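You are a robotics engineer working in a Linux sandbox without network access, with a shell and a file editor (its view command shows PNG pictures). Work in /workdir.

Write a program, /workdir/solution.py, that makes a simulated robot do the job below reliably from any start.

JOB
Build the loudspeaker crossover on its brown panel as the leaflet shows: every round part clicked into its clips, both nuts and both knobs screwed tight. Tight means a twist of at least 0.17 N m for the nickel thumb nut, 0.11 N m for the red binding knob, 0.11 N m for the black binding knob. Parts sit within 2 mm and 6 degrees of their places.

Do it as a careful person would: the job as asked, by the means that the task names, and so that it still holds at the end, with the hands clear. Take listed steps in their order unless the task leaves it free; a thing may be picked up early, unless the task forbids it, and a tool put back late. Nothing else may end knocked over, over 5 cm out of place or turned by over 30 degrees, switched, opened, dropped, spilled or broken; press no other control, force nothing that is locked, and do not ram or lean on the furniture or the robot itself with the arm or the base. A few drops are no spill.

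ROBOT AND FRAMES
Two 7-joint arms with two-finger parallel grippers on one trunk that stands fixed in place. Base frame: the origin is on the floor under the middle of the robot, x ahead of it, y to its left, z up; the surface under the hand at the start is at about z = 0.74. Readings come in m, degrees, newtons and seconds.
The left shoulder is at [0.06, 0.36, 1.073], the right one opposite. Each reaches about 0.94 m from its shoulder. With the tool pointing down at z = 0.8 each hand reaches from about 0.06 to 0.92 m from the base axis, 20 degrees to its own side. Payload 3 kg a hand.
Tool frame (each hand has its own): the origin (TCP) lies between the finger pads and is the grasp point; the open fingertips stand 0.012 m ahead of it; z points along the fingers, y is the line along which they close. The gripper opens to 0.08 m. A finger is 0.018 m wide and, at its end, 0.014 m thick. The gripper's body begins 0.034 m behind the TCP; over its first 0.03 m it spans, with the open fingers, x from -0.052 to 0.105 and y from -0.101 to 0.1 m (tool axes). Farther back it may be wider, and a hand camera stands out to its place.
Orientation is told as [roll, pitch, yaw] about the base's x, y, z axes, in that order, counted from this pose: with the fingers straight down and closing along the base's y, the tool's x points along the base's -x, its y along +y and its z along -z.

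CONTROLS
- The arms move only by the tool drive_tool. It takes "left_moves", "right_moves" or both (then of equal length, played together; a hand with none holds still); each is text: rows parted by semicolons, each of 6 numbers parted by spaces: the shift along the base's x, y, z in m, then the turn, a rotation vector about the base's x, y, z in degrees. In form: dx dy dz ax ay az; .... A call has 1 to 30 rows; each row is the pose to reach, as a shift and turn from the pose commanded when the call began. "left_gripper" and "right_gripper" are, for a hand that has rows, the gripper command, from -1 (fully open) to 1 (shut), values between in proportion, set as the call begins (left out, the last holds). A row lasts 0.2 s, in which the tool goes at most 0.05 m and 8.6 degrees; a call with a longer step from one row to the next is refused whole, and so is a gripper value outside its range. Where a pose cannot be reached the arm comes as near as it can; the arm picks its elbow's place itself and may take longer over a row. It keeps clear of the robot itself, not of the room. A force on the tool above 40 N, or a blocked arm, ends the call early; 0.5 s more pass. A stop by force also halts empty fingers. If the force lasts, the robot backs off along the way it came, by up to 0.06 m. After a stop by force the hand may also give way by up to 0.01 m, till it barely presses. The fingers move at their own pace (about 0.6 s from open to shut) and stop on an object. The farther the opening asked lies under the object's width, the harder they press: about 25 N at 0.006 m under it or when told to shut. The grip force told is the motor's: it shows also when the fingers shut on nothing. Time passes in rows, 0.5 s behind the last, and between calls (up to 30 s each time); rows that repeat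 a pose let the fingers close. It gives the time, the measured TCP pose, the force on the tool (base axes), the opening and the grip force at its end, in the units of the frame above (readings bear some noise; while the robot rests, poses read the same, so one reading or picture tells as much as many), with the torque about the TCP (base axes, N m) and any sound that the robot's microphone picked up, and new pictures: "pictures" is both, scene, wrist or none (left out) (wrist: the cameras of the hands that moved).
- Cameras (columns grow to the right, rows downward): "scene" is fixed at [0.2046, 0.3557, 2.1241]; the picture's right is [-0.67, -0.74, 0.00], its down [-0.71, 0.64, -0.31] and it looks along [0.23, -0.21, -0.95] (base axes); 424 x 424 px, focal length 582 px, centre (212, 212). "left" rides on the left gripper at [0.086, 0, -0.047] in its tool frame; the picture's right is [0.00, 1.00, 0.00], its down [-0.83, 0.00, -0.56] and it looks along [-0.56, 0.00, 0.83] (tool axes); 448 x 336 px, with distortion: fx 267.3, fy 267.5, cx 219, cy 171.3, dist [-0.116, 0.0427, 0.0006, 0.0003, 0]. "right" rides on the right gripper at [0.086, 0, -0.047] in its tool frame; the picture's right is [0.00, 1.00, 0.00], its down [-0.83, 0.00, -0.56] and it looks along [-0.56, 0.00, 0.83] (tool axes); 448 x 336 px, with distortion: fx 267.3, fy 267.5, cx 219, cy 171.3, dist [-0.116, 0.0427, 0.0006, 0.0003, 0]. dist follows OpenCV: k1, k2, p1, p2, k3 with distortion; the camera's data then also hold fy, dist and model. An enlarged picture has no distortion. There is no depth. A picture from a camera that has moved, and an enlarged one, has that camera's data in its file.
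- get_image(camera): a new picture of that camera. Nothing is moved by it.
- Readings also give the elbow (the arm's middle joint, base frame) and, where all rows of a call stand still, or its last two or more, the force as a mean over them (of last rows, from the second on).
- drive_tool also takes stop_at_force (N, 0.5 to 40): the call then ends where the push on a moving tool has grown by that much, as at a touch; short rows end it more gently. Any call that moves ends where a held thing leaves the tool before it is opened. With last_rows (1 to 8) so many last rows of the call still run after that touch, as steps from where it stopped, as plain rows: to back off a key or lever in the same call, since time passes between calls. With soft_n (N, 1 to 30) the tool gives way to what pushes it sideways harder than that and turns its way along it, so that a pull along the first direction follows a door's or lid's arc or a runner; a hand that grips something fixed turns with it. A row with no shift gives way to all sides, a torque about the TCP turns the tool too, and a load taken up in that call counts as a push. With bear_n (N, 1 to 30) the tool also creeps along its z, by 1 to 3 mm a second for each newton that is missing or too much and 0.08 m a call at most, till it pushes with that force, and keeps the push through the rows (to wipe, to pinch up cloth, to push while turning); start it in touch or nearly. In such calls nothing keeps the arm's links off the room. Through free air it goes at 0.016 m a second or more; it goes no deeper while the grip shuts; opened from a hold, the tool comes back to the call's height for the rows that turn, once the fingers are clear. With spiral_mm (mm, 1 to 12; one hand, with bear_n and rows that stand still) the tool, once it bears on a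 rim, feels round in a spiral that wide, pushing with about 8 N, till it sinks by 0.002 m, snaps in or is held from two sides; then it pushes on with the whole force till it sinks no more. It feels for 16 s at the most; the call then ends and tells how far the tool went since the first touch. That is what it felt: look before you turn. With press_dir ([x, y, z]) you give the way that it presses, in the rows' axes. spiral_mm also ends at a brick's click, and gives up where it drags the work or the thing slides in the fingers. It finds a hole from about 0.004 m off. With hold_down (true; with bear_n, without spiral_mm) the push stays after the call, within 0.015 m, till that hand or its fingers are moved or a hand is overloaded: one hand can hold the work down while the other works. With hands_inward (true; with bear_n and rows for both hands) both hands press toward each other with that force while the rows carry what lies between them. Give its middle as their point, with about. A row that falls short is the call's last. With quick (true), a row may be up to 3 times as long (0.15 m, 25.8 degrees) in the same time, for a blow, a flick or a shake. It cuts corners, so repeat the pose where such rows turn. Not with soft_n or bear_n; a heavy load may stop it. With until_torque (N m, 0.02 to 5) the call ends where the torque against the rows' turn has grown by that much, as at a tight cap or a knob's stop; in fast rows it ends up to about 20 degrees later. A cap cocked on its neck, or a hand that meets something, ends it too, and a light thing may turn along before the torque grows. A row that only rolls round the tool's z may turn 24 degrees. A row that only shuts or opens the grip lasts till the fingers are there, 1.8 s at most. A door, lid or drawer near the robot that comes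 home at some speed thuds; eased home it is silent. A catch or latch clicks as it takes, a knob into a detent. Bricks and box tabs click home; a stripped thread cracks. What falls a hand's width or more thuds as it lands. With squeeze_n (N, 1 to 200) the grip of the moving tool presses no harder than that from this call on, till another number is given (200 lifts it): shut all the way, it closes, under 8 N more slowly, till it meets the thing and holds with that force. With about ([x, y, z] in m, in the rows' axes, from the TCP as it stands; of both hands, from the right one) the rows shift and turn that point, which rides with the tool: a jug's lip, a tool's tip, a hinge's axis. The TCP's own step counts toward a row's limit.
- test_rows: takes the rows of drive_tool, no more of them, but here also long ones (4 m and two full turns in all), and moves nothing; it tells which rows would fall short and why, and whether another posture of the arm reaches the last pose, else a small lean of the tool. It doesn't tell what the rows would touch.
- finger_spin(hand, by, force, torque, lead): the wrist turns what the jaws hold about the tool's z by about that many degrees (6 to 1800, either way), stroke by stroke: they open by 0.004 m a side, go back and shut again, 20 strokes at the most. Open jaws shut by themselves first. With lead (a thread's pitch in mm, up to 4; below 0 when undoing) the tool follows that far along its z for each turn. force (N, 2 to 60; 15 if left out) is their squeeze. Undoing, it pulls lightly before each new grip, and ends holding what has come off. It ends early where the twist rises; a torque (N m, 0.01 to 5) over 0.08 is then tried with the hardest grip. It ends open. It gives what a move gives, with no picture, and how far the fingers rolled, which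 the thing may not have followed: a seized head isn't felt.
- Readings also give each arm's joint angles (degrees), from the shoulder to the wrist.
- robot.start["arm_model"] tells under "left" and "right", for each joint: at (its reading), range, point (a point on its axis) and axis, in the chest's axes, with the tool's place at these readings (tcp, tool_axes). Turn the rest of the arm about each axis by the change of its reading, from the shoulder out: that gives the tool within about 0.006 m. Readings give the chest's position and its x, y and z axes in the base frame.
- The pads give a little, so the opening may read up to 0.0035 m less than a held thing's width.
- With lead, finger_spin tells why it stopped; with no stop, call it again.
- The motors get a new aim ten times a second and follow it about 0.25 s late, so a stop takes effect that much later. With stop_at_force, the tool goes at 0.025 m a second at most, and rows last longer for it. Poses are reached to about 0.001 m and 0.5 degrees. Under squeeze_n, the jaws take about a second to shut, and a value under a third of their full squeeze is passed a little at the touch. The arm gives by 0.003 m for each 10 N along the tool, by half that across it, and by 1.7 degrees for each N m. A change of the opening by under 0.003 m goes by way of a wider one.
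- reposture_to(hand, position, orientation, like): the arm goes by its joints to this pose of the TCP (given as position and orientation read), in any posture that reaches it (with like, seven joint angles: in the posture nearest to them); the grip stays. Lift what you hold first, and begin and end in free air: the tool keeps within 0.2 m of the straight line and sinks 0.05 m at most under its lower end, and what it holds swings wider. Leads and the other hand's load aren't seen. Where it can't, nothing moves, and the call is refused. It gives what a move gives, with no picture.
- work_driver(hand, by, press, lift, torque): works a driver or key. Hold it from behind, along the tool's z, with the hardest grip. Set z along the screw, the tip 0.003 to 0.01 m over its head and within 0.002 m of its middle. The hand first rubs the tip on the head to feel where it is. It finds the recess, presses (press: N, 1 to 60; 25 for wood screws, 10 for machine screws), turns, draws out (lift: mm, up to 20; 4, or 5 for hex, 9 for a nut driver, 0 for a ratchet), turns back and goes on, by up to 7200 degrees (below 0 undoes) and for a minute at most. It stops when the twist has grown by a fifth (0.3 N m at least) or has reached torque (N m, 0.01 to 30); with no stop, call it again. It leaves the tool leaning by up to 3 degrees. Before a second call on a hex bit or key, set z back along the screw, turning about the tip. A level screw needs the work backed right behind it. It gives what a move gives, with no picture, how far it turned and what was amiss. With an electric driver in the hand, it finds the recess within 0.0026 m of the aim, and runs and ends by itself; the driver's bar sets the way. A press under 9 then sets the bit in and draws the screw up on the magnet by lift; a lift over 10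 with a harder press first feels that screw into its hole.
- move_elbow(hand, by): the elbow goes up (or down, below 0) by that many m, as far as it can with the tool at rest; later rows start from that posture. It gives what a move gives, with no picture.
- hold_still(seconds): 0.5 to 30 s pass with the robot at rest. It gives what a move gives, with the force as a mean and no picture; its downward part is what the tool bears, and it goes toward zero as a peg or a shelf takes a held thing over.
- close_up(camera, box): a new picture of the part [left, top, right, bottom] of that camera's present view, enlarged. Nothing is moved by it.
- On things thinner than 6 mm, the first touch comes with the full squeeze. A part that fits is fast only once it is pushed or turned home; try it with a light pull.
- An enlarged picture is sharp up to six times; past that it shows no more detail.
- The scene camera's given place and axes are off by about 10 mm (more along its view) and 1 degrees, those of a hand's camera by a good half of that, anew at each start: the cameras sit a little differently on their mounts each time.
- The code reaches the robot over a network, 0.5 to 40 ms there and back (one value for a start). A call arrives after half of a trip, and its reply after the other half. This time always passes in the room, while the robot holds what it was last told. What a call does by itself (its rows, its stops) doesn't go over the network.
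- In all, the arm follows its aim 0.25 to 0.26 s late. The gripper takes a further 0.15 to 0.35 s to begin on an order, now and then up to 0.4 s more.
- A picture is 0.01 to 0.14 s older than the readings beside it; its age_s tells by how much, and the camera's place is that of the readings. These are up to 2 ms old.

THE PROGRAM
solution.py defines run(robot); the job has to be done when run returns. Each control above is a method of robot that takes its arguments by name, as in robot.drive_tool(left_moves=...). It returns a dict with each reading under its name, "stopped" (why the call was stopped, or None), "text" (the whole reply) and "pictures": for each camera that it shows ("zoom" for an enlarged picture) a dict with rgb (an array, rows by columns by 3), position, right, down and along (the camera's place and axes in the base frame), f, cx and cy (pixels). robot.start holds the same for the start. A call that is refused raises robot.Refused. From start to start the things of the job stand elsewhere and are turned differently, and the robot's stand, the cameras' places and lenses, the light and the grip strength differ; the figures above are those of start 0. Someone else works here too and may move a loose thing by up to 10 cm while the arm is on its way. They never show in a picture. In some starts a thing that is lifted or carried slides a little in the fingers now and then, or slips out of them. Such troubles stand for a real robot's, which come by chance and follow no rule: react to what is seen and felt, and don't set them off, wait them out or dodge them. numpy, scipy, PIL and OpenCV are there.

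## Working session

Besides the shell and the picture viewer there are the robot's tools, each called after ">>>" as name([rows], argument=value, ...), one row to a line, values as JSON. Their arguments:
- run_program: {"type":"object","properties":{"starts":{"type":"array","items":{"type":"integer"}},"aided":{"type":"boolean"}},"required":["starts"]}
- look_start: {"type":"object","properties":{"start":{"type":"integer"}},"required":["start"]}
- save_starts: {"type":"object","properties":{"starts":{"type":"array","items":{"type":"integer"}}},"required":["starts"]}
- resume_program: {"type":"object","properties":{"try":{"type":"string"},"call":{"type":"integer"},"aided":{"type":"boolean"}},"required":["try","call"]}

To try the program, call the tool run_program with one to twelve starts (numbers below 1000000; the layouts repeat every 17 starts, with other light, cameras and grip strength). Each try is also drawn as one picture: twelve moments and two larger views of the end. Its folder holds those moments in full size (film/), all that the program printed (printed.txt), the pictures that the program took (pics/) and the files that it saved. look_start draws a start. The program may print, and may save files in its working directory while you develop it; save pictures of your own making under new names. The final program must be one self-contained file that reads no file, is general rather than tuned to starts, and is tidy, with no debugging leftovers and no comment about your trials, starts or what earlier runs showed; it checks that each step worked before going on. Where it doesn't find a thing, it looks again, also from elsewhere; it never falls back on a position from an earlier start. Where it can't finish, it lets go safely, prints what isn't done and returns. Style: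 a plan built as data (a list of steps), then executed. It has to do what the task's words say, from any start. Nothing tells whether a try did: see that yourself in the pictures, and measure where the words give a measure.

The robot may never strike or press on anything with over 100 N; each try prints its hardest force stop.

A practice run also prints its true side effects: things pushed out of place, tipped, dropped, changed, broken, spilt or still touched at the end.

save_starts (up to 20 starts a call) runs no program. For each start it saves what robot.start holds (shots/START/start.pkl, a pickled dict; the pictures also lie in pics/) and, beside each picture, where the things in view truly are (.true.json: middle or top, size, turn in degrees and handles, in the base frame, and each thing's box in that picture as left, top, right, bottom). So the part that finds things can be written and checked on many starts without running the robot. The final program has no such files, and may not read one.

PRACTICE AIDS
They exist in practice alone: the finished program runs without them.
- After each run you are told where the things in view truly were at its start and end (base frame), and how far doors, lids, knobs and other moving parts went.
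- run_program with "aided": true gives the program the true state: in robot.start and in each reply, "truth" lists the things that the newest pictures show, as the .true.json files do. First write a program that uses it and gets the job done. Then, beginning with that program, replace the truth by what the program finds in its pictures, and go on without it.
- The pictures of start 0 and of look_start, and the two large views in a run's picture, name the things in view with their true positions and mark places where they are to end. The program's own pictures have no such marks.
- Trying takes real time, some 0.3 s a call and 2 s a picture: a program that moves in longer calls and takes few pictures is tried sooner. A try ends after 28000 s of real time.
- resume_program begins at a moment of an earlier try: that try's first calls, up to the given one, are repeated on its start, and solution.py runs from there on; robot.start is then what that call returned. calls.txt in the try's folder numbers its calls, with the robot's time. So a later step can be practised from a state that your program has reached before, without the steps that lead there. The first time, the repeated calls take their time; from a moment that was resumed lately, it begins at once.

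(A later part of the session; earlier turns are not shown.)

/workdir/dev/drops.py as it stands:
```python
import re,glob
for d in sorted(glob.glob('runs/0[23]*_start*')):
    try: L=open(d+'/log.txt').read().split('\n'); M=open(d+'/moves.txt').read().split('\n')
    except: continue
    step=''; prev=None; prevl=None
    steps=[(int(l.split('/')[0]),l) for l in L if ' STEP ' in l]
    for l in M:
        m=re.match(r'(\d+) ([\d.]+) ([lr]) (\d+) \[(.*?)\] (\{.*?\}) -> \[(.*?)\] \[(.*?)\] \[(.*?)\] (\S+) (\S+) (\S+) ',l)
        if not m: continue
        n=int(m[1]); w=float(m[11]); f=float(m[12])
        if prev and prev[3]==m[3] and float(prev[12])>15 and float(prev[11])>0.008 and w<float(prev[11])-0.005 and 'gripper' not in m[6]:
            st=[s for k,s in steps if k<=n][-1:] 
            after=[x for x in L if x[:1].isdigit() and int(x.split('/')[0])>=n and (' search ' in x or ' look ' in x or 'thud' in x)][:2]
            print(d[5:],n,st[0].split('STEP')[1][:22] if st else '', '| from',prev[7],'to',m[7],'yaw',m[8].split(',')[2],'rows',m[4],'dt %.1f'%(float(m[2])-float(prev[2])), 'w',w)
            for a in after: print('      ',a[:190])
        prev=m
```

>>> run_program(starts=[112,117,115,116,104,106,41,34,38], aided=true)

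```text
start 112: the program ran to its end; ended at 602 s after 665 calls; force stops 0; side effects: none; picture: runs/035_start112/film.png
truly, at the start (base frame, m): large air coil middle [0.725, -0.25, 0.762], turned 110.0 degrees; clamp disc middle [0.607, -0.213, 0.762], turned -90.0 degrees; small air coil middle [0.692, -0.137, 0.75], turned 37.0 degrees; clamp disc middle [0.607, -0.301, 0.762], turned -90.0 degrees; red post collar middle [0.435, -0.131, 0.744], turned 152.0 degrees; black post collar middle [0.568, -0.363, 0.744], turned 166.0 degrees; green power resistor middle [0.75, 0.305, 0.747], turned -160.0 degrees; blue film capacitor middle [0.736, -0.039, 0.748], turned -34.0 degrees; white speaker fuse middle [0.534, 0.232, 0.759], turned -156.0 degrees; yellow film capacitor middle [0.418, 0.21, 0.753], turned -165.0 degrees; red tweeter capacitor middle [0.412, 0.362, 0.75], turned 45.0 degrees; green power resistor middle [0.694, 0.189, 0.759], turned -55.0 degrees; iron-cored coil middle [0.725, 0.108, 0.752], turned -88.0 degrees; nickel thumb nut middle [0.414, -0.004, 0.747], turned -79.0 degrees; nickel thumb nut middle [0.504, -0.356, 0.747], turned -91.0 degrees; red binding knob middle [0.418, -0.267, 0.749], turned -14.0 degrees
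truly, at the end (base frame, m): large air coil middle [0.725, -0.25, 0.762], turned 110.0 degrees; clamp disc middle [0.607, -0.213, 0.762], turned -90.0 degrees; small air coil middle [0.692, -0.137, 0.75], turned 37.0 degrees; clamp disc middle [0.607, -0.301, 0.762], turned -90.0 degrees; red post collar middle [0.435, -0.131, 0.744], turned 152.0 degrees; black post collar middle [0.568, -0.363, 0.744], turned 166.0 degrees; green power resistor middle [0.533, -0.096, 0.766], turned 90.0 degrees; blue film capacitor middle [0.502, -0.01, 0.767], turned 90.0 degrees; white speaker fuse middle [0.496, -0.097, 0.766], turned -90.0 degrees; yellow film capacitor middle [0.545, 0.076, 0.772], turned -90.0 degrees; red tweeter capacitor middle [0.55, -0.011, 0.769], turned -90.0 degrees; green power resistor middle [0.57, -0.097, 0.766], turned -90.0 degrees; iron-cored coil middle [0.498, 0.076, 0.771], turned -90.0 degrees; nickel thumb nut middle [0.414, -0.004, 0.747], turned -79.0 degrees; nickel thumb nut middle [0.504, -0.356, 0.747], turned -91.0 degrees; red binding knob middle [0.418, -0.267, 0.749], turned -14.0 degrees
Trying again: the left arm lost what it held.
The crossover is built.

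start 117: the program ran to its end; ended at 679 s after 740 calls; force stops 0; side effects: none; picture: runs/035_start117/film.png
truly, at the start (base frame, m): large air coil middle [0.749, -0.278, 0.753], turned -167.0 degrees; clamp disc middle [0.607, -0.163, 0.762], turned -90.0 degrees; small air coil middle [0.518, -0.211, 0.762], turned -126.0 degrees; clamp disc middle [0.607, -0.251, 0.762], turned -90.0 degrees; red post collar middle [0.813, -0.218, 0.744], turned 15.0 degrees; black post collar middle [0.719, 0.074, 0.744], turned -152.0 degrees; green power resistor middle [0.734, 0.233, 0.747], turned -75.0 degrees; blue film capacitor middle [0.439, 0.35, 0.748], turned 178.0 degrees; white speaker fuse middle [0.407, 0.148, 0.747], turned -8.0 degrees; yellow film capacitor middle [0.563, 0.242, 0.769], turned -90.0 degrees; red tweeter capacitor middle [0.676, 0.203, 0.762], turned -114.0 degrees; green power resistor middle [0.546, 0.397, 0.747], turned 93.0 degrees; iron-cored coil middle [0.437, 0.249, 0.752], turned -86.0 degrees; nickel thumb nut middle [0.409, -0.197, 0.747], turned -35.0 degrees; nickel thumb nut middle [0.73, -0.118, 0.747], turned 160.0 degrees; red binding knob middle [0.519, -0.312, 0.749], turned -77.0 degrees
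truly, at the end (base frame, m): large air coil middle [0.749, -0.278, 0.753], turned -167.0 degrees; clamp disc middle [0.607, -0.163, 0.762], turned -90.0 degrees; small air coil middle [0.518, -0.211, 0.762], turned -126.0 degrees; clamp disc middle [0.607, -0.251, 0.762], turned -90.0 degrees; red post collar middle [0.813, -0.218, 0.744], turned 15.0 degrees; black post collar middle [0.719, 0.074, 0.744], turned -152.0 degrees; green power resistor middle [0.57, -0.046, 0.766], turned -90.0 degrees; blue film capacitor middle [0.502, 0.039, 0.767], turned 90.0 degrees; white speaker fuse middle [0.496, -0.046, 0.766], turned -90.0 degrees; yellow film capacitor middle [0.545, 0.126, 0.772], turned -90.0 degrees; red tweeter capacitor middle [0.55, 0.039, 0.769], turned -90.0 degrees; iron-cored coil middle [0.498, 0.126, 0.771], turned 90.0 degrees; nickel thumb nut middle [0.409, -0.197, 0.747], turned -35.0 degrees; nickel thumb nut middle [0.73, -0.118, 0.747], turned 160.0 degrees; red binding knob middle [0.519, -0.312, 0.749], turned -77.0 degrees; black binding knob middle [0.738, -0.062, 0.749], turned 25.0 degrees
Trying again: the red tweeter capacitor is not where it was seen.
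Trying again: the left arm lost what it held.
The crossover is built.

start 115: the program ran to its end; ended at 636 s after 693 calls; force stops 0; side effects: none; picture: runs/035_start115/film.png
truly, at the start (base frame, m): large air coil middle [0.764, -0.041, 0.753], turned 150.0 degrees; clamp disc middle [0.657, -0.113, 0.762], turned -90.0 degrees; small air coil middle [0.803, -0.255, 0.75], turned -31.0 degrees; clamp disc middle [0.657, -0.201, 0.762], turned -90.0 degrees; red post collar middle [0.757, 0.025, 0.744], turned -85.0 degrees; black post collar middle [0.735, -0.107, 0.756], turned -33.0 degrees; green power resistor middle [0.738, 0.278, 0.759], turned 138.0 degrees; blue film capacitor middle [0.794, 0.194, 0.748], turned -176.0 degrees; white speaker fuse middle [0.762, 0.347, 0.759], turned 66.0 degrees; yellow film capacitor middle [0.521, 0.46, 0.753], turned 26.0 degrees; red tweeter capacitor middle [0.629, 0.453, 0.75], turned 95.0 degrees; green power resistor middle [0.725, 0.456, 0.747], turned -149.0 degrees; iron-cored coil middle [0.545, 0.371, 0.764], turned -4.0 degrees; nickel thumb nut middle [0.648, -0.267, 0.747], turned 82.0 degrees; nickel thumb nut middle [0.554, -0.218, 0.759], turned -113.0 degrees; red binding knob middle [0.709, -0.17, 0.761], turned 127.0 degrees
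truly, at the end (base frame, m): large air coil middle [0.764, -0.041, 0.753], turned 150.0 degrees; clamp disc middle [0.657, -0.113, 0.762], turned -90.0 degrees; small air coil middle [0.803, -0.255, 0.75], turned -31.0 degrees; clamp disc middle [0.657, -0.201, 0.762], turned -90.0 degrees; red post collar middle [0.757, 0.025, 0.744], turned -85.0 degrees; black post collar middle [0.735, -0.107, 0.756], turned -33.0 degrees; green power resistor middle [0.619, 0.003, 0.766], turned 90.0 degrees; blue film capacitor middle [0.551, 0.09, 0.767], turned 90.0 degrees; white speaker fuse middle [0.545, 0.004, 0.766], turned 90.0 degrees; yellow film capacitor middle [0.595, 0.176, 0.772], turned -90.0 degrees; red tweeter capacitor middle [0.599, 0.089, 0.769], turned 90.0 degrees; green power resistor middle [0.582, 0.003, 0.766], turned 90.0 degrees; iron-cored coil middle [0.548, 0.176, 0.771], turned 89.0 degrees; nickel thumb nut middle [0.648, -0.267, 0.747], turned 82.0 degrees; nickel thumb nut middle [0.554, -0.218, 0.759], turned -113.0 degrees; red binding knob middle [0.709, -0.17, 0.761], turned 127.0 degrees
Trying again: the left arm lost what it held.
The crossover is built.

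start 116: the program ran to its end; ended at 642 s after 698 calls; force stops 0; side effects: none; picture: runs/035_start116/film.png
truly, at the start (base frame, m): large air coil middle [0.457, 0.06, 0.753], turned -127.0 degrees; clamp disc middle [0.657, -0.113, 0.762], turned -90.0 degrees; small air coil middle [0.717, -0.107, 0.762], turned 99.0 degrees; clamp disc middle [0.657, -0.201, 0.762], turned -90.0 degrees; red post collar middle [0.779, -0.035, 0.744], turned -79.0 degrees; black post collar middle [0.757, 0.201, 0.744], turned -85.0 degrees; green power resistor middle [0.783, 0.391, 0.747], turned -109.0 degrees; blue film capacitor middle [0.577, 0.334, 0.76], turned -176.0 degrees; white speaker fuse middle [0.528, 0.36, 0.759], turned 77.0 degrees; yellow film capacitor middle [0.632, 0.464, 0.753], turned 1.0 degrees; red tweeter capacitor middle [0.452, 0.371, 0.75], turned 15.0 degrees; green power resistor middle [0.518, 0.46, 0.747], turned 14.0 degrees; iron-cored coil middle [0.691, 0.462, 0.752], turned 22.0 degrees; nickel thumb nut middle [0.797, -0.22, 0.747], turned -128.0 degrees; nickel thumb nut middle [0.537, -0.228, 0.759], turned -164.0 degrees; red binding knob middle [0.498, -0.117, 0.749], turned -4.0 degrees
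truly, at the end (base frame, m): clamp disc middle [0.657, -0.113, 0.762], turned -90.0 degrees; small air coil middle [0.717, -0.107, 0.762], turned 99.0 degrees; clamp disc middle [0.657, -0.201, 0.762], turned -90.0 degrees; red post collar middle [0.779, -0.035, 0.744], turned -79.0 degrees; black post collar middle [0.757, 0.201, 0.744], turned -85.0 degrees; green power resistor middle [0.62, 0.003, 0.766], turned -90.0 degrees; blue film capacitor middle [0.552, 0.089, 0.767], turned 90.0 degrees; yellow film capacitor middle [0.595, 0.176, 0.772], turned -90.0 degrees; red tweeter capacitor middle [0.6, 0.089, 0.769], turned -90.0 degrees; green power resistor middle [0.583, 0.003, 0.766], turned 90.0 degrees; iron-cored coil middle [0.548, 0.176, 0.771], turned -90.0 degrees; nickel thumb nut middle [0.797, -0.22, 0.747], turned -128.0 degrees; nickel thumb nut middle [0.537, -0.228, 0.759], turned -164.0 degrees; red binding knob middle [0.498, -0.117, 0.749], turned -4.0 degrees; black binding knob middle [0.732, -0.266, 0.749], turned -100.0 degrees; brass thumb nut middle [0.553, 0.513, 0.759], turned -90.0 degrees
Trying again: the green power resistor is not where it was seen.
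The crossover is built.

start 104: the program ran to its end; ended at 594 s after 658 calls; force stops 0; side effects: none; picture: runs/035_start104/film.png
truly, at the start (base frame, m): large air coil middle [0.69, -0.19, 0.765], turned -90.0 degrees; clamp disc middle [0.62, -0.191, 0.762], turned -90.0 degrees; small air coil middle [0.737, -0.075, 0.75], turned -125.0 degrees; clamp disc middle [0.621, -0.279, 0.762], turned -90.0 degrees; red post collar middle [0.572, -0.265, 0.756], turned -169.0 degrees; black post collar middle [0.385, 0.082, 0.744], turned 25.0 degrees; green power resistor middle [0.484, 0.295, 0.759], turned 143.0 degrees; blue film capacitor middle [0.724, 0.181, 0.748], turned -105.0 degrees; white speaker fuse middle [0.663, 0.411, 0.747], turned 40.0 degrees; yellow film capacitor middle [0.433, 0.211, 0.753], turned 117.0 degrees; red tweeter capacitor middle [0.593, 0.399, 0.75], turned -76.0 degrees; green power resistor middle [0.448, 0.398, 0.747], turned -78.0 degrees; iron-cored coil middle [0.733, 0.063, 0.752], turned -143.0 degrees; nickel thumb nut middle [0.445, -0.113, 0.747], turned -88.0 degrees; nickel thumb nut middle [0.694, -0.248, 0.759], turned -98.0 degrees; red binding knob middle [0.748, -0.319, 0.749], turned 78.0 degrees
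truly, at the end (base frame, m): large air coil middle [0.69, -0.19, 0.765], turned -90.0 degrees; clamp disc middle [0.62, -0.191, 0.762], turned -90.0 degrees; small air coil middle [0.737, -0.075, 0.75], turned -125.0 degrees; clamp disc middle [0.621, -0.279, 0.762], turned -90.0 degrees; red post collar middle [0.572, -0.265, 0.756], turned -169.0 degrees; black post collar middle [0.385, 0.082, 0.744], turned 25.0 degrees; green power resistor middle [0.57, -0.046, 0.766], turned 90.0 degrees; blue film capacitor middle [0.502, 0.04, 0.767], turned -90.0 degrees; white speaker fuse middle [0.496, -0.046, 0.766], turned -90.0 degrees; yellow film capacitor middle [0.545, 0.126, 0.772], turned 90.0 degrees; red tweeter capacitor middle [0.55, 0.04, 0.769], turned -90.0 degrees; green power resistor middle [0.533, -0.046, 0.766], turned -90.0 degrees; iron-cored coil middle [0.498, 0.126, 0.771], turned -90.0 degrees; nickel thumb nut middle [0.445, -0.113, 0.747], turned -88.0 degrees; nickel thumb nut middle [0.694, -0.248, 0.759], turned -98.0 degrees; red binding knob middle [0.748, -0.319, 0.749], turned 78.0 degrees
The crossover is built.

start 106: the program crashed; ended at 3213 s after 4110 calls; force stops 0; side effects: none; picture: runs/035_start106/film.png
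truly, at the start (base frame, m): large air coil middle [0.712, -0.104, 0.765], turned 29.0 degrees; clamp disc middle [0.607, -0.113, 0.762], turned -90.0 degrees; small air coil middle [0.518, -0.102, 0.762], turned 125.0 degrees; clamp disc middle [0.607, -0.201, 0.762], turned -90.0 degrees; red post collar middle [0.412, -0.121, 0.744], turned -155.0 degrees; black post collar middle [0.42, 0.09, 0.744], turned 4.0 degrees; green power resistor middle [0.754, 0.299, 0.747], turned -108.0 degrees; blue film capacitor middle [0.566, 0.451, 0.748], turned 149.0 degrees; white speaker fuse middle [0.408, 0.209, 0.747], turned -64.0 degrees; yellow film capacitor middle [0.686, 0.042, 0.753], turned 179.0 degrees; red tweeter capacitor middle [0.697, 0.25, 0.762], turned 36.0 degrees; green power resistor middle [0.431, 0.139, 0.747], turned -18.0 degrees; iron-cored coil middle [0.719, 0.165, 0.752], turned 51.0 degrees; nickel thumb nut middle [0.71, 0.086, 0.747], turned -68.0 degrees; nickel thumb nut middle [0.704, -0.015, 0.747], turned 114.0 degrees; red binding knob middle [0.473, -0.265, 0.749], turned 33.0 degrees
truly, at the end (base frame, m): large air coil middle [0.712, -0.104, 0.765], turned 29.0 degrees; clamp disc middle [0.607, -0.113, 0.762], turned -90.0 degrees; small air coil middle [0.518, -0.102, 0.762], turned 125.0 degrees; clamp disc middle [0.607, -0.201, 0.762], turned -90.0 degrees; red post collar middle [0.412, -0.121, 0.744], turned -155.0 degrees; black post collar middle [0.42, 0.09, 0.744], turned 4.0 degrees; green power resistor middle [0.504, 0.006, 0.761], turned -92.0 degrees; blue film capacitor middle [0.566, 0.451, 0.748], turned 149.0 degrees; white speaker fuse middle [0.489, 0.005, 0.766], turned -92.0 degrees; yellow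 film capacitor middle [0.686, 0.042, 0.753], turned 179.0 degrees; red tweeter capacitor middle [0.697, 0.25, 0.762], turned 36.0 degrees; green power resistor middle [0.526, 0.004, 0.766], turned -92.0 degrees; iron-cored coil middle [0.719, 0.165, 0.752], turned 51.0 degrees; nickel thumb nut middle [0.71, 0.086, 0.747], turned -68.0 degrees; nickel thumb nut middle [0.704, -0.015, 0.747], turned 114.0 degrees; red binding knob middle [0.473, -0.265, 0.749], turned 33.0 degrees
een power resistor is nowhere to be seen.
Trying again: the green power resistor is nowhere to be seen.
Trying again: the green power resistor is nowhere to be seen.
Trying again: the green power resistor is nowhere to be seen.
Trying again: the green power resistor is nowhere to be seen.
Trying again: the green power resistor is nowhere to be seen.
Trying again: the green power resistor is nowhere to be seen.
Traceback (most recent call last):
  File "solution.py", line 2212, in run
    try: _run(robot)
         ~~~~^^^^^^^
  File "solution.py", line 2128, in run
    bench.carry_out(bench.to_do()[0])
    ~~~~~~~~~~~~~~~^^^^^^^^^^^^^^^^^^
  File "solution.py", line 2083, in carry_out
    self.attempt(step)
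    ~~~~~~~~~~~~^^^^^^
  File "solution.py", line 2046, in attempt
    self.take(step)
    ~~~~~~~~~^^^^^^
  File "solution.py", line 1778, in take
    part, grasp = self.choose(step)
                  ~~~~~~~~~~~^^^^^^
  File "solution.py", line 1769, in choose
    self.survey()
    ~~~~~~~~~~~^^
  File "solution.py", line 1662, in survey
    sights += self.overlook(middle, SURVEY_VIEWS)
              ~~~~~~~~~~~~~^^^^^^^^^^^^^^^^^^^^^^
  File "solution.py", line 1644, in overlook
    self.travel(arm.within_reach(np.array(place), axes), axes)
    ~~~~~~~~~~~^^^^^^^^^^^^^^^^^^^^^^^^^^^^^^^^^^^^^^^^^^^^^^^
  File "solution.py", line 1564, in travel
    self.cross(place, axes, opening)
    ~~~~~~~~~~^^^^^^^^^^^^^^^^^^^^^^
  File "solution.py", line 1554, in cross
    arm.move(np.r_[place[:2], max(top, place[2])], axes, brisk, opening=opening, **({} if far else guard))
    ~~~~~~~~^^^^^^^^^^^^^^^^^^^^^^^^^^^^^^^^^^^^^^^^^^^^^^^^^^^^^^^^^^^^^^^^^^^^^^^^^^^^^^^^^^^^^^^^^^^^^^
  File "solution.py", line 430, in move
    stop = self.drive(rows, **options)['stopped']
           ~~~~~~~~~~^^^^^^^^^^^^^^^^^
  File "solution.py", line 367, in drive
    return self.read(self.call('drive_tool', **options))
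                     ~~~~~~~~~^^^^^^^^^^^^^^^^^^^^^^^^^
  File "solution.py", line 347, in call
    reply = getattr(self.robot, control)(**arguments)
  File "solution.py", line 2158, in f
    if G.t > LIMIT: log('TIME LIMIT'); raise SystemError('time limit')
                                       ^^^^^^^^^^^^^^^^^^^^^^^^^^^^^^^
SystemError: time limit

start 41: the program ran to its end; ended at 653 s after 707 calls; force stops 0; side effects: none; picture: runs/035_start41/film.png
truly, at the start (base frame, m): large air coil middle [0.754, -0.008, 0.753], turned 133.0 degrees; clamp disc middle [0.65, -0.209, 0.762], turned -91.0 degrees; small air coil middle [0.805, -0.314, 0.75], turned -151.0 degrees; clamp disc middle [0.648, -0.297, 0.762], turned -91.0 degrees; red post collar middle [0.799, -0.166, 0.744], turned -135.0 degrees; black post collar middle [0.792, -0.1, 0.744], turned -48.0 degrees; green power resistor middle [0.512, 0.266, 0.747], turned -126.0 degrees; blue film capacitor middle [0.489, 0.046, 0.748], turned -149.0 degrees; white speaker fuse middle [0.622, 0.326, 0.754], turned 106.0 degrees; yellow film capacitor middle [0.489, 0.344, 0.753], turned -42.0 degrees; red tweeter capacitor middle [0.796, 0.128, 0.75], turned 117.0 degrees; green power resistor middle [0.724, -0.107, 0.747], turned 115.0 degrees; iron-cored coil middle [0.726, 0.361, 0.752], turned -131.0 degrees; nickel thumb nut middle [0.699, -0.37, 0.747], turned 163.0 degrees; nickel thumb nut middle [0.603, -0.227, 0.759], turned -72.0 degrees; red binding knob middle [0.481, -0.323, 0.749], turned 24.0 degrees
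truly, at the end (base frame, m): large air coil middle [0.754, -0.008, 0.753], turned 133.0 degrees; clamp disc middle [0.65, -0.209, 0.762], turned -91.0 degrees; small air coil middle [0.805, -0.314, 0.75], turned -151.0 degrees; clamp disc middle [0.648, -0.297, 0.762], turned -91.0 degrees; red post collar middle [0.799, -0.166, 0.744], turned -135.0 degrees; black post collar middle [0.792, -0.1, 0.744], turned -48.0 degrees; green power resistor middle [0.62, -0.096, 0.766], turned -90.0 degrees; blue film capacitor middle [0.552, -0.011, 0.767], turned -90.0 degrees; white speaker fuse middle [0.546, -0.096, 0.766], turned 90.0 degrees; yellow film capacitor middle [0.595, 0.076, 0.772], turned -90.0 degrees; red tweeter capacitor middle [0.6, -0.011, 0.769], turned 90.0 degrees; green power resistor middle [0.583, -0.095, 0.766], turned 90.0 degrees; iron-cored coil middle [0.548, 0.076, 0.771], turned -90.0 degrees; nickel thumb nut middle [0.699, -0.37, 0.747], turned 163.0 degrees; nickel thumb nut middle [0.603, -0.227, 0.759], turned -72.0 degrees; red binding knob middle [0.481, -0.323, 0.749], turned 24.0 degrees
Trying again: the fingers met something beside the green power resistor.
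Trying again: the fingers met something beside the green power resistor.
The crossover is built.

start 34: the program ran to its end; ended at 638 s after 709 calls; force stops 0; side effects: none; picture: runs/035_start34/film.png
truly, at the start (base frame, m): large air coil middle [0.677, -0.163, 0.765], turned -90.0 degrees; clamp disc middle [0.607, -0.163, 0.762], turned -90.0 degrees; small air coil middle [0.43, -0.216, 0.75], turned 150.0 degrees; clamp disc middle [0.607, -0.251, 0.762], turned -90.0 degrees; red post collar middle [0.511, -0.241, 0.756], turned 110.0 degrees; black post collar middle [0.795, -0.261, 0.744], turned 165.0 degrees; green power resistor middle [0.575, 0.411, 0.747], turned 48.0 degrees; blue film capacitor middle [0.752, 0.387, 0.748], turned -126.0 degrees; white speaker fuse middle [0.546, 0.295, 0.759], turned 112.0 degrees; yellow film capacitor middle [0.433, 0.229, 0.753], turned -109.0 degrees; red tweeter capacitor middle [0.742, 0.25, 0.75], turned 49.0 degrees; green power resistor middle [0.625, 0.397, 0.747], turned 60.0 degrees; iron-cored coil middle [0.71, 0.151, 0.752], turned 62.0 degrees; nickel thumb nut middle [0.69, 0.032, 0.747], turned 47.0 degrees; nickel thumb nut middle [0.472, -0.302, 0.747], turned 122.0 degrees; red binding knob middle [0.717, -0.301, 0.749], turned 81.0 degrees
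truly, at the end (base frame, m): large air coil middle [0.677, -0.163, 0.765], turned -90.0 degrees; clamp disc middle [0.607, -0.163, 0.762], turned -90.0 degrees; small air coil middle [0.43, -0.216, 0.75], turned 150.0 degrees; clamp disc middle [0.607, -0.251, 0.762], turned -90.0 degrees; red post collar middle [0.511, -0.241, 0.756], turned 110.0 degrees; black post collar middle [0.795, -0.261, 0.744], turned 165.0 degrees; yellow film capacitor middle [0.545, 0.126, 0.772], turned -90.0 degrees; red tweeter capacitor middle [0.551, 0.039, 0.769], turned 90.0 degrees; iron-cored coil middle [0.498, 0.126, 0.771], turned 90.0 degrees; nickel thumb nut middle [0.69, 0.032, 0.747], turned 47.0 degrees; nickel thumb nut middle [0.472, -0.302, 0.747], turned 122.0 degrees; red binding knob middle [0.717, -0.301, 0.749], turned 81.0 degrees; black binding knob middle [0.696, -0.094, 0.749], turned 114.0 degrees; grey capacitor carrier middle [0.596, 0.285, 0.754], turned -90.0 degrees
Trying again: the left arm lost what it held.
The crossover is built.

start 38: the program ran to its end; ended at 568 s after 645 calls; force stops 0; side effects: none; picture: runs/035_start38/film.png
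truly, at the start (base frame, m): large air coil middle [0.712, -0.104, 0.765], turned 29.0 degrees; clamp disc middle [0.607, -0.113, 0.762], turned -90.0 degrees; small air coil middle [0.518, -0.102, 0.762], turned 125.0 degrees; clamp disc middle [0.607, -0.201, 0.762], turned -90.0 degrees; red post collar middle [0.412, -0.121, 0.744], turned -155.0 degrees; black post collar middle [0.42, 0.09, 0.744], turned 4.0 degrees; green power resistor middle [0.754, 0.299, 0.747], turned -108.0 degrees; blue film capacitor middle [0.566, 0.451, 0.748], turned 149.0 degrees; white speaker fuse middle [0.408, 0.209, 0.747], turned -64.0 degrees; yellow film capacitor middle [0.686, 0.042, 0.753], turned 179.0 degrees; red tweeter capacitor middle [0.697, 0.25, 0.762], turned 36.0 degrees; green power resistor middle [0.431, 0.139, 0.747], turned -18.0 degrees; iron-cored coil middle [0.719, 0.165, 0.752], turned 51.0 degrees; nickel thumb nut middle [0.71, 0.086, 0.747], turned -68.0 degrees; nickel thumb nut middle [0.704, -0.015, 0.747], turned 114.0 degrees; red binding knob middle [0.473, -0.265, 0.749], turned 33.0 degrees
truly, at the end (base frame, m): large air coil middle [0.712, -0.104, 0.765], turned 29.0 degrees; clamp disc middle [0.607, -0.113, 0.762], turned -90.0 degrees; small air coil middle [0.518, -0.102, 0.762], turned 125.0 degrees; clamp disc middle [0.607, -0.201, 0.762], turned -90.0 degrees; red post collar middle [0.412, -0.121, 0.744], turned -155.0 degrees; black post collar middle [0.42, 0.09, 0.744], turned 4.0 degrees; green power resistor middle [0.57, 0.003, 0.766], turned -90.0 degrees; blue film capacitor middle [0.502, 0.089, 0.767], turned 90.0 degrees; white speaker fuse middle [0.496, 0.004, 0.766], turned -90.0 degrees; yellow film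 capacitor middle [0.545, 0.176, 0.772], turned 90.0 degrees; red tweeter capacitor middle [0.55, 0.089, 0.769], turned 90.0 degrees; green power resistor middle [0.533, 0.004, 0.766], turned -90.0 degrees; iron-cored coil middle [0.498, 0.176, 0.771], turned 90.0 degrees; nickel thumb nut middle [0.71, 0.086, 0.747], turned -68.0 degrees; nickel thumb nut middle [0.704, -0.015, 0.747], turned 114.0 degrees; red binding knob middle [0.473, -0.265, 0.749], turned 33.0 degrees
The crossover is built.
```

```bash
cd /workdir; grep -n "STEP" runs/035_start106/log.txt; awk -F/ '$1>=300 && $1<=1100' runs/035_start106/log.txt | grep -v -E "unwind|tray|elbow" | cut -c1-220 | head -70
```

```text
6:214/101 STEP white speaker fuse (-64, -86)
26:295/208 STEP green power resistor (-27, -86)
248:1439/1225 STEP green power resistor (10, -86)
302/216 look green power resistor 0.75 moved [ 0.5 -0.1 -0.1] [ 0.95 -0.3  -0.01] TRUE err [ 0.1 -0.6 -0.4] tilt 0
307/222 down False [-0.6 -0.4 -0.1] [-0.2 -0.4  0.4]
311/225 hold 0.74 [ 0.8 -0.5  7.1] skew -0.3 was [0.7 0.  8.1] w 0.013 TRUE err [ 0.  -0.7  0.4] tilt 2
311/225 carry [1.463  3.1047] [  36.7682 -143.2318] -0.3 -52.93005750698882
321/234 track 132 [ 0.1 -0.4  0.  -1.3] 
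322/234 hold 0.68 [ 0.7 -0.2  6.9] skew -0.4 was [ 0.8 -0.5  7.1] w 0.013 TRUE err [-0.2 -0.1  0.9] tilt 2
323/236 TROUBLE the green power resistor has slipped in the fingers 
324/237    stop: stopped in row 3 (left hand): the held thing left the tool; the commanded pose is now the measured one
345/248 search green power resistor [0.5321 0.0037 0.74  ] []
345/248 grasp left cost 18.7 [0.7544 0.2982 0.7554] [  0. -10.   0.] 1.0 held [2. 0. 8.]
352/258 look green power resistor 0.68 moved [0.2 0.4 0.1] [ 0.32  0.95 -0.01] TRUE err [-0.  -0.5  0.3] tilt 75
358/266 down False [1.  0.2 0.6] [-0.1  0.4 -0.9]
362/269 hold 0.79 [ 1.4 -0.6  7.7] skew 0.0 was [ 1.4 -0.   7.4] w 0.0516 TRUE err [-0.8 -0.8  0.2] tilt 77
362/269 rest 1.7 [ 0.4008 -0.0314  0.7562] [ 0. -0.  0.] -60.0
362/269 carry [   0.2386 2008.9801] [ -21.4059 -201.4059] -10.3 -11.04023834587889
369/281 hold 0.81 [ 0.2 -0.6  8. ] skew 0.0 was [ 1.4 -0.6  7.7] w 0.0516 TRUE err [ 0.5 -1.4 -0.4] tilt 67
371/285    stop: stopped in row 7 (left hand): the force on the tool changed by as much as was asked; the commanded pose now lies on the row's line, as far along as th
373/287 grasp left cost 2.4 [ 0.399  -0.0321  0.7539] [ 0. -0.  0.] -168.0 held [0. 0. 7.]
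380/294 look green power resistor 0.69 moved [-1.   1.  -0.2] [0.98 0.18 0.  ] TRUE err [-1.  -0.1 -0.3] tilt 67
384/300 down False [ 0.1  0.2 -0.3] [ 0.2  1.3 -0.5]
388/303 hold 0.68 [ 0.4 -0.   7. ] skew -0.2 was [-0.1 -0.   8.2] w 0.0126 TRUE err [-0.1 -0.1  0.4] tilt 69
388/303 carry [1.7303 2.7498] [-142.9762   37.0238] -106.0 -52.981586295403815
397/310 track 100 [0.1 0.1 0.  0.1] 
398/310 hold 0.71 [ 0.6 -0.1  7.3] skew -0.6 was [ 0.4 -0.   7. ] w 0.0126 TRUE err [-0.1 -0.3  0.5] tilt 69
401/313 hold 0.69 [ 0.6 -0.4  7.4] skew -0.4 was [ 0.6 -0.1  7.3] w 0.0126 TRUE err [-0.6 -0.1  1.1] tilt 69
403/315    drive_tool ['heard: snap'] snap
407/320 clip [-0.1 -0.2 13.8] [-2.38 -0.26 22.67] ['snap']
416/329 look green power resistor 0.75 moved [-0.3 -0.  14. ] [ 0.01 -1.   -0.01] TRUE err [-0.6 -0.6  0. ] tilt 71
420/329 track 94 [-0.2  0.1  0.  -0.4] 
420/329 inspect [-0.1 -0.1 14. ] 0.6 True
420/329 TROUBLE the green power resistor does not sit in its place 
421/332 grasp left cost 1.9 [0.5324 0.0034 0.7844] [ 0.  0. -0.] -90.0 held [-0.   0.   4.4]
427/336 look green power resistor 0.75 moved [-0.1  0.1  0.2] [-0.   -1.   -0.01] TRUE err [-0.6 -0.4  0.3] tilt 71
431/342 down False [ 0.  -0.1 -0.3] [-0.2 -0.8 -0.9]
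435/345 hold 0.68 [ 0.1 -0.6  5.3] skew -0.9 was [-0.   0.   4.7] w 0.0129 TRUE err [-0.3 -0.3  0.2] tilt 70
435/345 carry [2.1112 2.3877] [  37.9902 -142.0098] -52.5 -53.06870106787761
444/354 track 97 [ 0.2  0.1  0.  -0.3] 
445/354 hold 0.65 [ 0.2 -0.6  6.1] skew -0.2 was [ 0.1 -0.6  5.3] w 0.0129 TRUE err [-0.9  0.   0.2] tilt 68
448/357 hold 0.68 [ 0.1 -0.6  6.3] skew -0.4 was [ 0.2 -0.6  6.1] w 0.0129 TRUE err [-0.7 -0.   0.2] tilt 68
454/364 clip [ 0.6 -0.3 13.7] [-1.81  2.31 14.57] ['snap']
463/374 look green power resistor 0.78 moved [ 0.7 -1.  13.7] [0. 1. 0.] TRUE err [ 0.4 -1.3 -0.3] tilt 70
467/374 track 91 [-0.  -0.1  0.   0.5] 
467/374 inspect [ 0.7 -0.9 13.7] 0.1 True
467/374 TROUBLE the green power resistor does not sit in its place 
468/377 grasp left cost 4.0 [0.5344 0.0027 0.7825] [ 0. 20. -0.] -90.0 held [ 0. -0.  3.]
474/383 look green power resistor 0.73 moved [-0.5  0.7  0.4] [0.   1.   0.01] TRUE err [-0.1 -0.6  0.2] tilt 70
479/390 down False [ 0.2 -0.1  0.7] [0.1 0.2 0. ]
483/393 hold 0.66 [-0.2 -0.7  2.9] skew -0.9 was [-0.5 -0.   3.5] w 0.0126 TRUE err [-0.3  0.1  0.3] tilt 66
483/393 carry [2.3141 2.1973] [-142.7138   37.2862] -62.6 -53.09892830732795
492/402 track 99 [-1.5 -0.4  0.  -8.1] 
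493/402 hold 0.69 [-0.4 -0.4  3.6] skew -1.6 was [-0.2 -0.7  2.9] w 0.0126 TRUE err [-0.4 -0.4 -0.4] tilt 86
496/405 hold 0.68 [-0.9 -0.1  3.9] skew -1.9 was [-0.4 -0.4  3.6] w 0.0126 TRUE err [ 0.  -1.3 -0.4] tilt 86
503/413 clip [ 0.7 -1.1 12.7] [-2.22  2.62 14.27] ['snap']
512/422 look green power resistor 0.78 moved [-6.9  0.1 12.4] [0.01 1.   0.01] TRUE err [-0.4 -0.4  0.4] tilt 164
516/422 track 95 [-0.  -0.1  0.  -0.1] 
516/422 inspect [-6.9  0.2 12.4] 0.8 True
516/422 TROUBLE the green power resistor does not sit in its place 
629/486 found 5 of 6 [('blue film', 0.61)]
629/486 grasp right cost 3.5 [0.5242 0.0033 0.7823] [ 2. 10. -0.] 91.0 held [ 0.  -0.   4.4]
636/524 look green power resistor 0.79 moved [ 0.1  0.2 -0.4] [ 0.01  1.   -0.  ] TRUE err [-0.5 -0.3 -0.4] tilt 164
641/530 down False [ 0.1 -1.  -0.8] [ 3.5 -0.1  2.5]
645/533 hold 0.73 [0.3 0.2 3.6] skew 0.2 was [-0.1  0.   7.3] w 0.0127 TRUE err [ 0.  -1.2 -0. ] tilt 152
645/533 carry [2.0751 2.4247] [  37.8027 -142.1973] -51.0 -51.77773596312224
654/542 track 74 [ -2.6  -0.3   0.  -13.4] 
660/546 track 372 [ -2.7  -0.2   0.  -17.7] 
660/546 carry [1.1225 3.3819] [  38.0755 -141.9245] 39.3 -50.489644479708915
668/555 track 72 [ 0.3  0.   0.  -2. ] 
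669/555 hold 0.76 [0.6 0.3 3.4] skew 0.1 was [0.3 0.2 3.6] w 0.0127 TRUE err [-0.1 -0.6  0.3] tilt 162
672/557 hold 0.73 [0.6 0.  3.4] skew 0.0 was [0.6 0.3 3.4] w 0.0127 TRUE err [ 0.5 -0.9  0.1] tilt 162
680/566 clip [ 0.5 -0.  13.6] [ 0.51 -0.12 15.37] ['snap']
```

```bash
cd /workdir; python3 dev/drops.py | grep -A2 "^035"; grep -h " carry " runs/035_*/log.txt | cut -c1-120 | head -70
```

```text
035_start106 323  green power resistor  | from 0.533, 0.0044, 0.8151 to 0.5327, 0.0029, 0.7893 yaw  -90.2 rows 3 dt 2.8 w 0.0
       345/248 search green power resistor [0.5321 0.0037 0.74  ] []
       352/258 look green power resistor 0.68 moved [0.2 0.4 0.1] [ 0.32  0.95 -0.01] TRUE err [-0.  -0.5  0.3] tilt 75
035_start112 241  white speaker fuse (- | from 0.5291, 0.2236, 0.8144 to 0.5006, 0.1519, 0.8161 yaw  -0.7 rows 4 dt 1.4 w 0.0
       263/178 search white speaker fuse [0.51  0.151 0.74 ] (array([0.5577, 0.1364, 0.7605]), array([-0.3076,  0.9511, -0.0286]), np.float64(0.5807129144668579))
       269/201 look white speaker fuse 0.78 moved [0.1 0.5 0.4] [-0.28  0.96 -0.03] TRUE err [-0.3 -0.   0.8] tilt 156
035_start115 407  blue film capacitor ( | from 0.7936, 0.194, 0.7662 to 0.733, 0.1693, 0.7801 yaw  0.1 rows 3 dt 4.5 w 0.0
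       429/354 search blue film capacitor [0.7335 0.17   0.74  ] (array([0.7383, 0.1721, 0.7475]), array([ 0.9998,  0.0132, -0.0129]), np.float64(0.6830425262451172))
       436/363 look blue film capacitor 0.83 moved [-0.4  0.1  1.4] [ 1.    0.01 -0.02] TRUE err [-1.1  0.2  0.9] tilt 1
035_start34 623  yellow film capacitor | from 0.4332, 0.2283, 0.7821 to 0.4633, 0.2018, 0.7896 yaw  0.4 rows 14 dt 3.7 w 0.0
       644/565 search yellow film capacitor [0.4636 0.2026 0.74  ] (array([0.4558, 0.2049, 0.7596]), array([-0.9504,  0.1646, -0.264 ]), np.float64(0.7107660174369812))
       654/580 look yellow film capacitor 0.77 moved [ 0.1  0.2 -0.1] [-0.95  0.17 -0.27] TRUE err [-0.1  0.  -0.4] tilt 25
231/157 carry [1.2695 3.9003] [  42.7581 -137.2419] 26.6 -47.45179380413555
295/223 carry [3.003  3.4331] [  40.6985 -139.3015] -71.8 -49.491002939066334
354/282 carry [3.0966 2.7141] [  49.5442 -130.4558] 12.0 -130.6264991111152
380/315 carry [2.7223 1.7473] [  38.5268 -141.4732] -99.8 -51.65012683972452
439/373 carry [2.5977 2.2493] [-144.1914   35.8086] -73.7 -54.20028664428895
496/430 carry [2.1742 3.1266] [  32.7249 -147.2751] -71.7 -57.03703234043286
558/492 carry [2.5042 2.3372] [  27.8786 -152.1214] -107.3 -62.115749547360906
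614/549 carry [3.6381 1.882 ] [-154.1576   25.8424] -26.2 -64.36407070342977
257/173 carry [3.1595 2.672 ] [  40.0121 -139.9879] -98.7 -50.431578266280326
311/225 carry [1.463  3.1047] [  36.7682 -143.2318] -0.3 -52.93005750698882
362/269 carry [   0.2386 2008.9801] [ -21.4059 -201.4059] -10.3 -11.04023834587889
388/303 carry [1.7303 2.7498] [-142.9762   37.0238] -106.0 -52.981586295403815
435/345 carry [2.1112 2.3877] [  37.9902 -142.0098] -52.5 -53.06870106787761
483/393 carry [2.3141 2.1973] [-142.7138   37.2862] -62.6 -53.09892830732795
645/533 carry [2.0751 2.4247] [  37.8027 -142.1973] -51.0 -51.77773596312224
660/546 carry [1.1225 3.3819] [  38.0755 -141.9245] 39.3 -50.489644479708915
711/596 carry [1.594  2.9121] [  37.5248 -142.4752] -10.2 -50.327300436418966
726/608 carry [1.1548 3.4439] [  37.3902 -142.6098] 42.5 -51.111305951129054
773/652 carry [2.5653 1.9337] [-142.0419   37.9581] -38.9 -50.77442252494569
822/701 carry [2.8764 1.6202] [-141.9931   38.0069] -7.5 -53.66121155073532
984/828 carry [2.1254 2.3853] [  37.4347 -142.5653] -57.4 -51.47710760387807
1031/873 carry [2.1128 2.3904] [  37.7503 -142.2497] -55.7 -50.84764316873813
1046/886 carry [1.1187 3.3985] [  37.9126 -142.0874] 39.6 -50.21891627716434
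1095/931 carry [1.3048 3.1898] [  38.1098 -141.8902] 17.6 -49.989284327043094
1147/983 carry [2.6193 1.8844] [-142.3029   37.6971] -31.4 -54.74552137968357
1307/1097 carry [1.8122 2.6948] [  37.5567 -142.4433] -29.4 -50.77323080179258
1357/1148 carry [2.3488 2.154 ] [-142.2208   37.7792] -56.1 -54.06388222840664
1406/1196 carry [1.8822 2.6108] [  38.3749 -141.6251] -29.5 -54.18741838036465
239/163 carry [   2.4296 1002.2527] [  50.5833 -129.4167] 27.9 -129.03585910587364
278/210 carry [2.2407 2.3132] [-132.808   47.192] -57.0 -43.54923900149464
331/262 carry [1.5114 3.4363] [  44.1126 -135.8874] 7.5 -46.164765431876276
390/321 carry [2.6481 2.094 ] [-138.1553   41.8447] -49.3 -48.380064558540425
448/382 carry [1.2784 3.8284] [  38.0883 -141.9117] 59.2 -51.39764041614049
506/441 carry [2.1392 4.9511] [  37.1781 -142.8219] 32.6 -52.91321671754187
562/495 carry [1.9346 2.8529] [  33.01 -146.99] -49.4 -57.09240198661794
623/558 carry [1.371  3.2533] [  41.8223 -138.1777] 47.7 -47.78999497256376
234/165 carry [2.5464 2.5967] [-143.6798   36.3202] -103.8 -54.05586598794605
289/222 carry [4.1594 1.2439] [-145.5719   34.4281] 15.0 -55.87265827565324
348/280 carry [3.3064 1.7357] [-147.13   32.87] -31.1 -57.8216476135282
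406/337 carry [1.1632 3.8622] [  29.034 -150.966] 15.4 -61.61120937426847
447/374 carry [1.1902 3.7906] [  28.6191 -151.3809] 12.1 -61.64821540207262
506/435 carry [3.2981 2.2966] [-153.4258   26.5742] -89.7 -63.785186089054434
566/500 carry [   0.5344 2008.2536] [ -40.5575 -220.5575] -88.4 -40.81278516458045
593/533 carry [2.2316 2.5311] [-159.0286   20.9714] -108.0 -69.66612951968449
647/588 carry [1.1602 4.7295] [  18.9406 -161.0594] 5.0 -71.5384698374134
233/166 carry [   0.3758 2009.33  ] [ -43.7322 -223.7322] -10.3 -43.33922597226635
260/199 carry [1.7811 2.7102] [-144.1224   35.8776] -106.4 -53.835324351110955
346/278 carry [3.1005 2.7334] [  34.3297 -145.6703] -137.4 -55.721718521187285
402/339 carry [1008.6472    0.0311] [-222.6544  -42.6544] -45.0 -42.20079371895406
427/372 carry [2.8996 1.6342] [  32.4743 -147.5257] -129.0 -57.511459819087406
482/428 carry [1.5437 3.6527] [  29.4517 -150.5483] -18.7 -60.838523432592126
540/488 carry [1.8662 4.1304] [  26.4336 -153.5664] -21.6 -63.393397942142485
599/544 carry [4.5655 1.2324] [-158.9158   21.0842] 0.5 -69.24636261294
653/598 carry [4.4148 1.4638] [-161.0208   18.9792] -22.8 -70.98245408020708
228/146 carry [2.6143 1.8985] [  35.8573 -144.1427] -89.3 -54.05126151041941
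283/204 carry [2.5383 2.5739] [  40.7118 -139.2882] -91.5 -49.35092533499301
339/262 carry [2009.4722    0.6545] [-217.7203  -37.7203] 18.8 -35.33890762209418
365/296 carry [2.7461 1.7378] [  37.5575 -142.4425] -102.4 -51.351675557002125
422/353 carry [4.4697 2.4019] [-144.4191   35.5809] -5.9 -54.032305455435676
505/434 carry [   0.3458 2009.2274] [ -16.2622 -196.2622] 4.5 -5.898182588190082
533/469 carry [2.0019 2.5331] [-147.3451   32.6549] -91.0 -56.69001095166567
592/526 carry [3.706  2.5453] [-151.8686   28.1314] -52.2 -61.60714479745474
637/573 carry [1.6839 3.4001] [  48.2149 -131.7851] 74.6 -42.09753597329848
697/635 carry [2.9298 2.1261] [-153.698   26.302] -74.5 -64.20697143301732
232/154 carry [1003.8414    0.9753] [  57.1127 -122.8873] -82.6 -123.12335056504168
258/186 carry [2.8771 1.6026] [  43.0922 -136.9078] -98.4 -46.942288922671594
315/243 carry [2.4349 2.7197] [-139.5627   40.4373] -108.6 -49.34430947293845
369/298 carry [2.3711 2.8056] [-141.4237   38.5763] -119.4 -51.34244971242882
423/349 carry [2.5372 2.7153] [-144.0512   35.9488] -115.5 -53.98703974704637
478/403 carry [   0.0354 1008.4115] [  -3.7001 -183.7001] -1.1 -4.28175261007442
```

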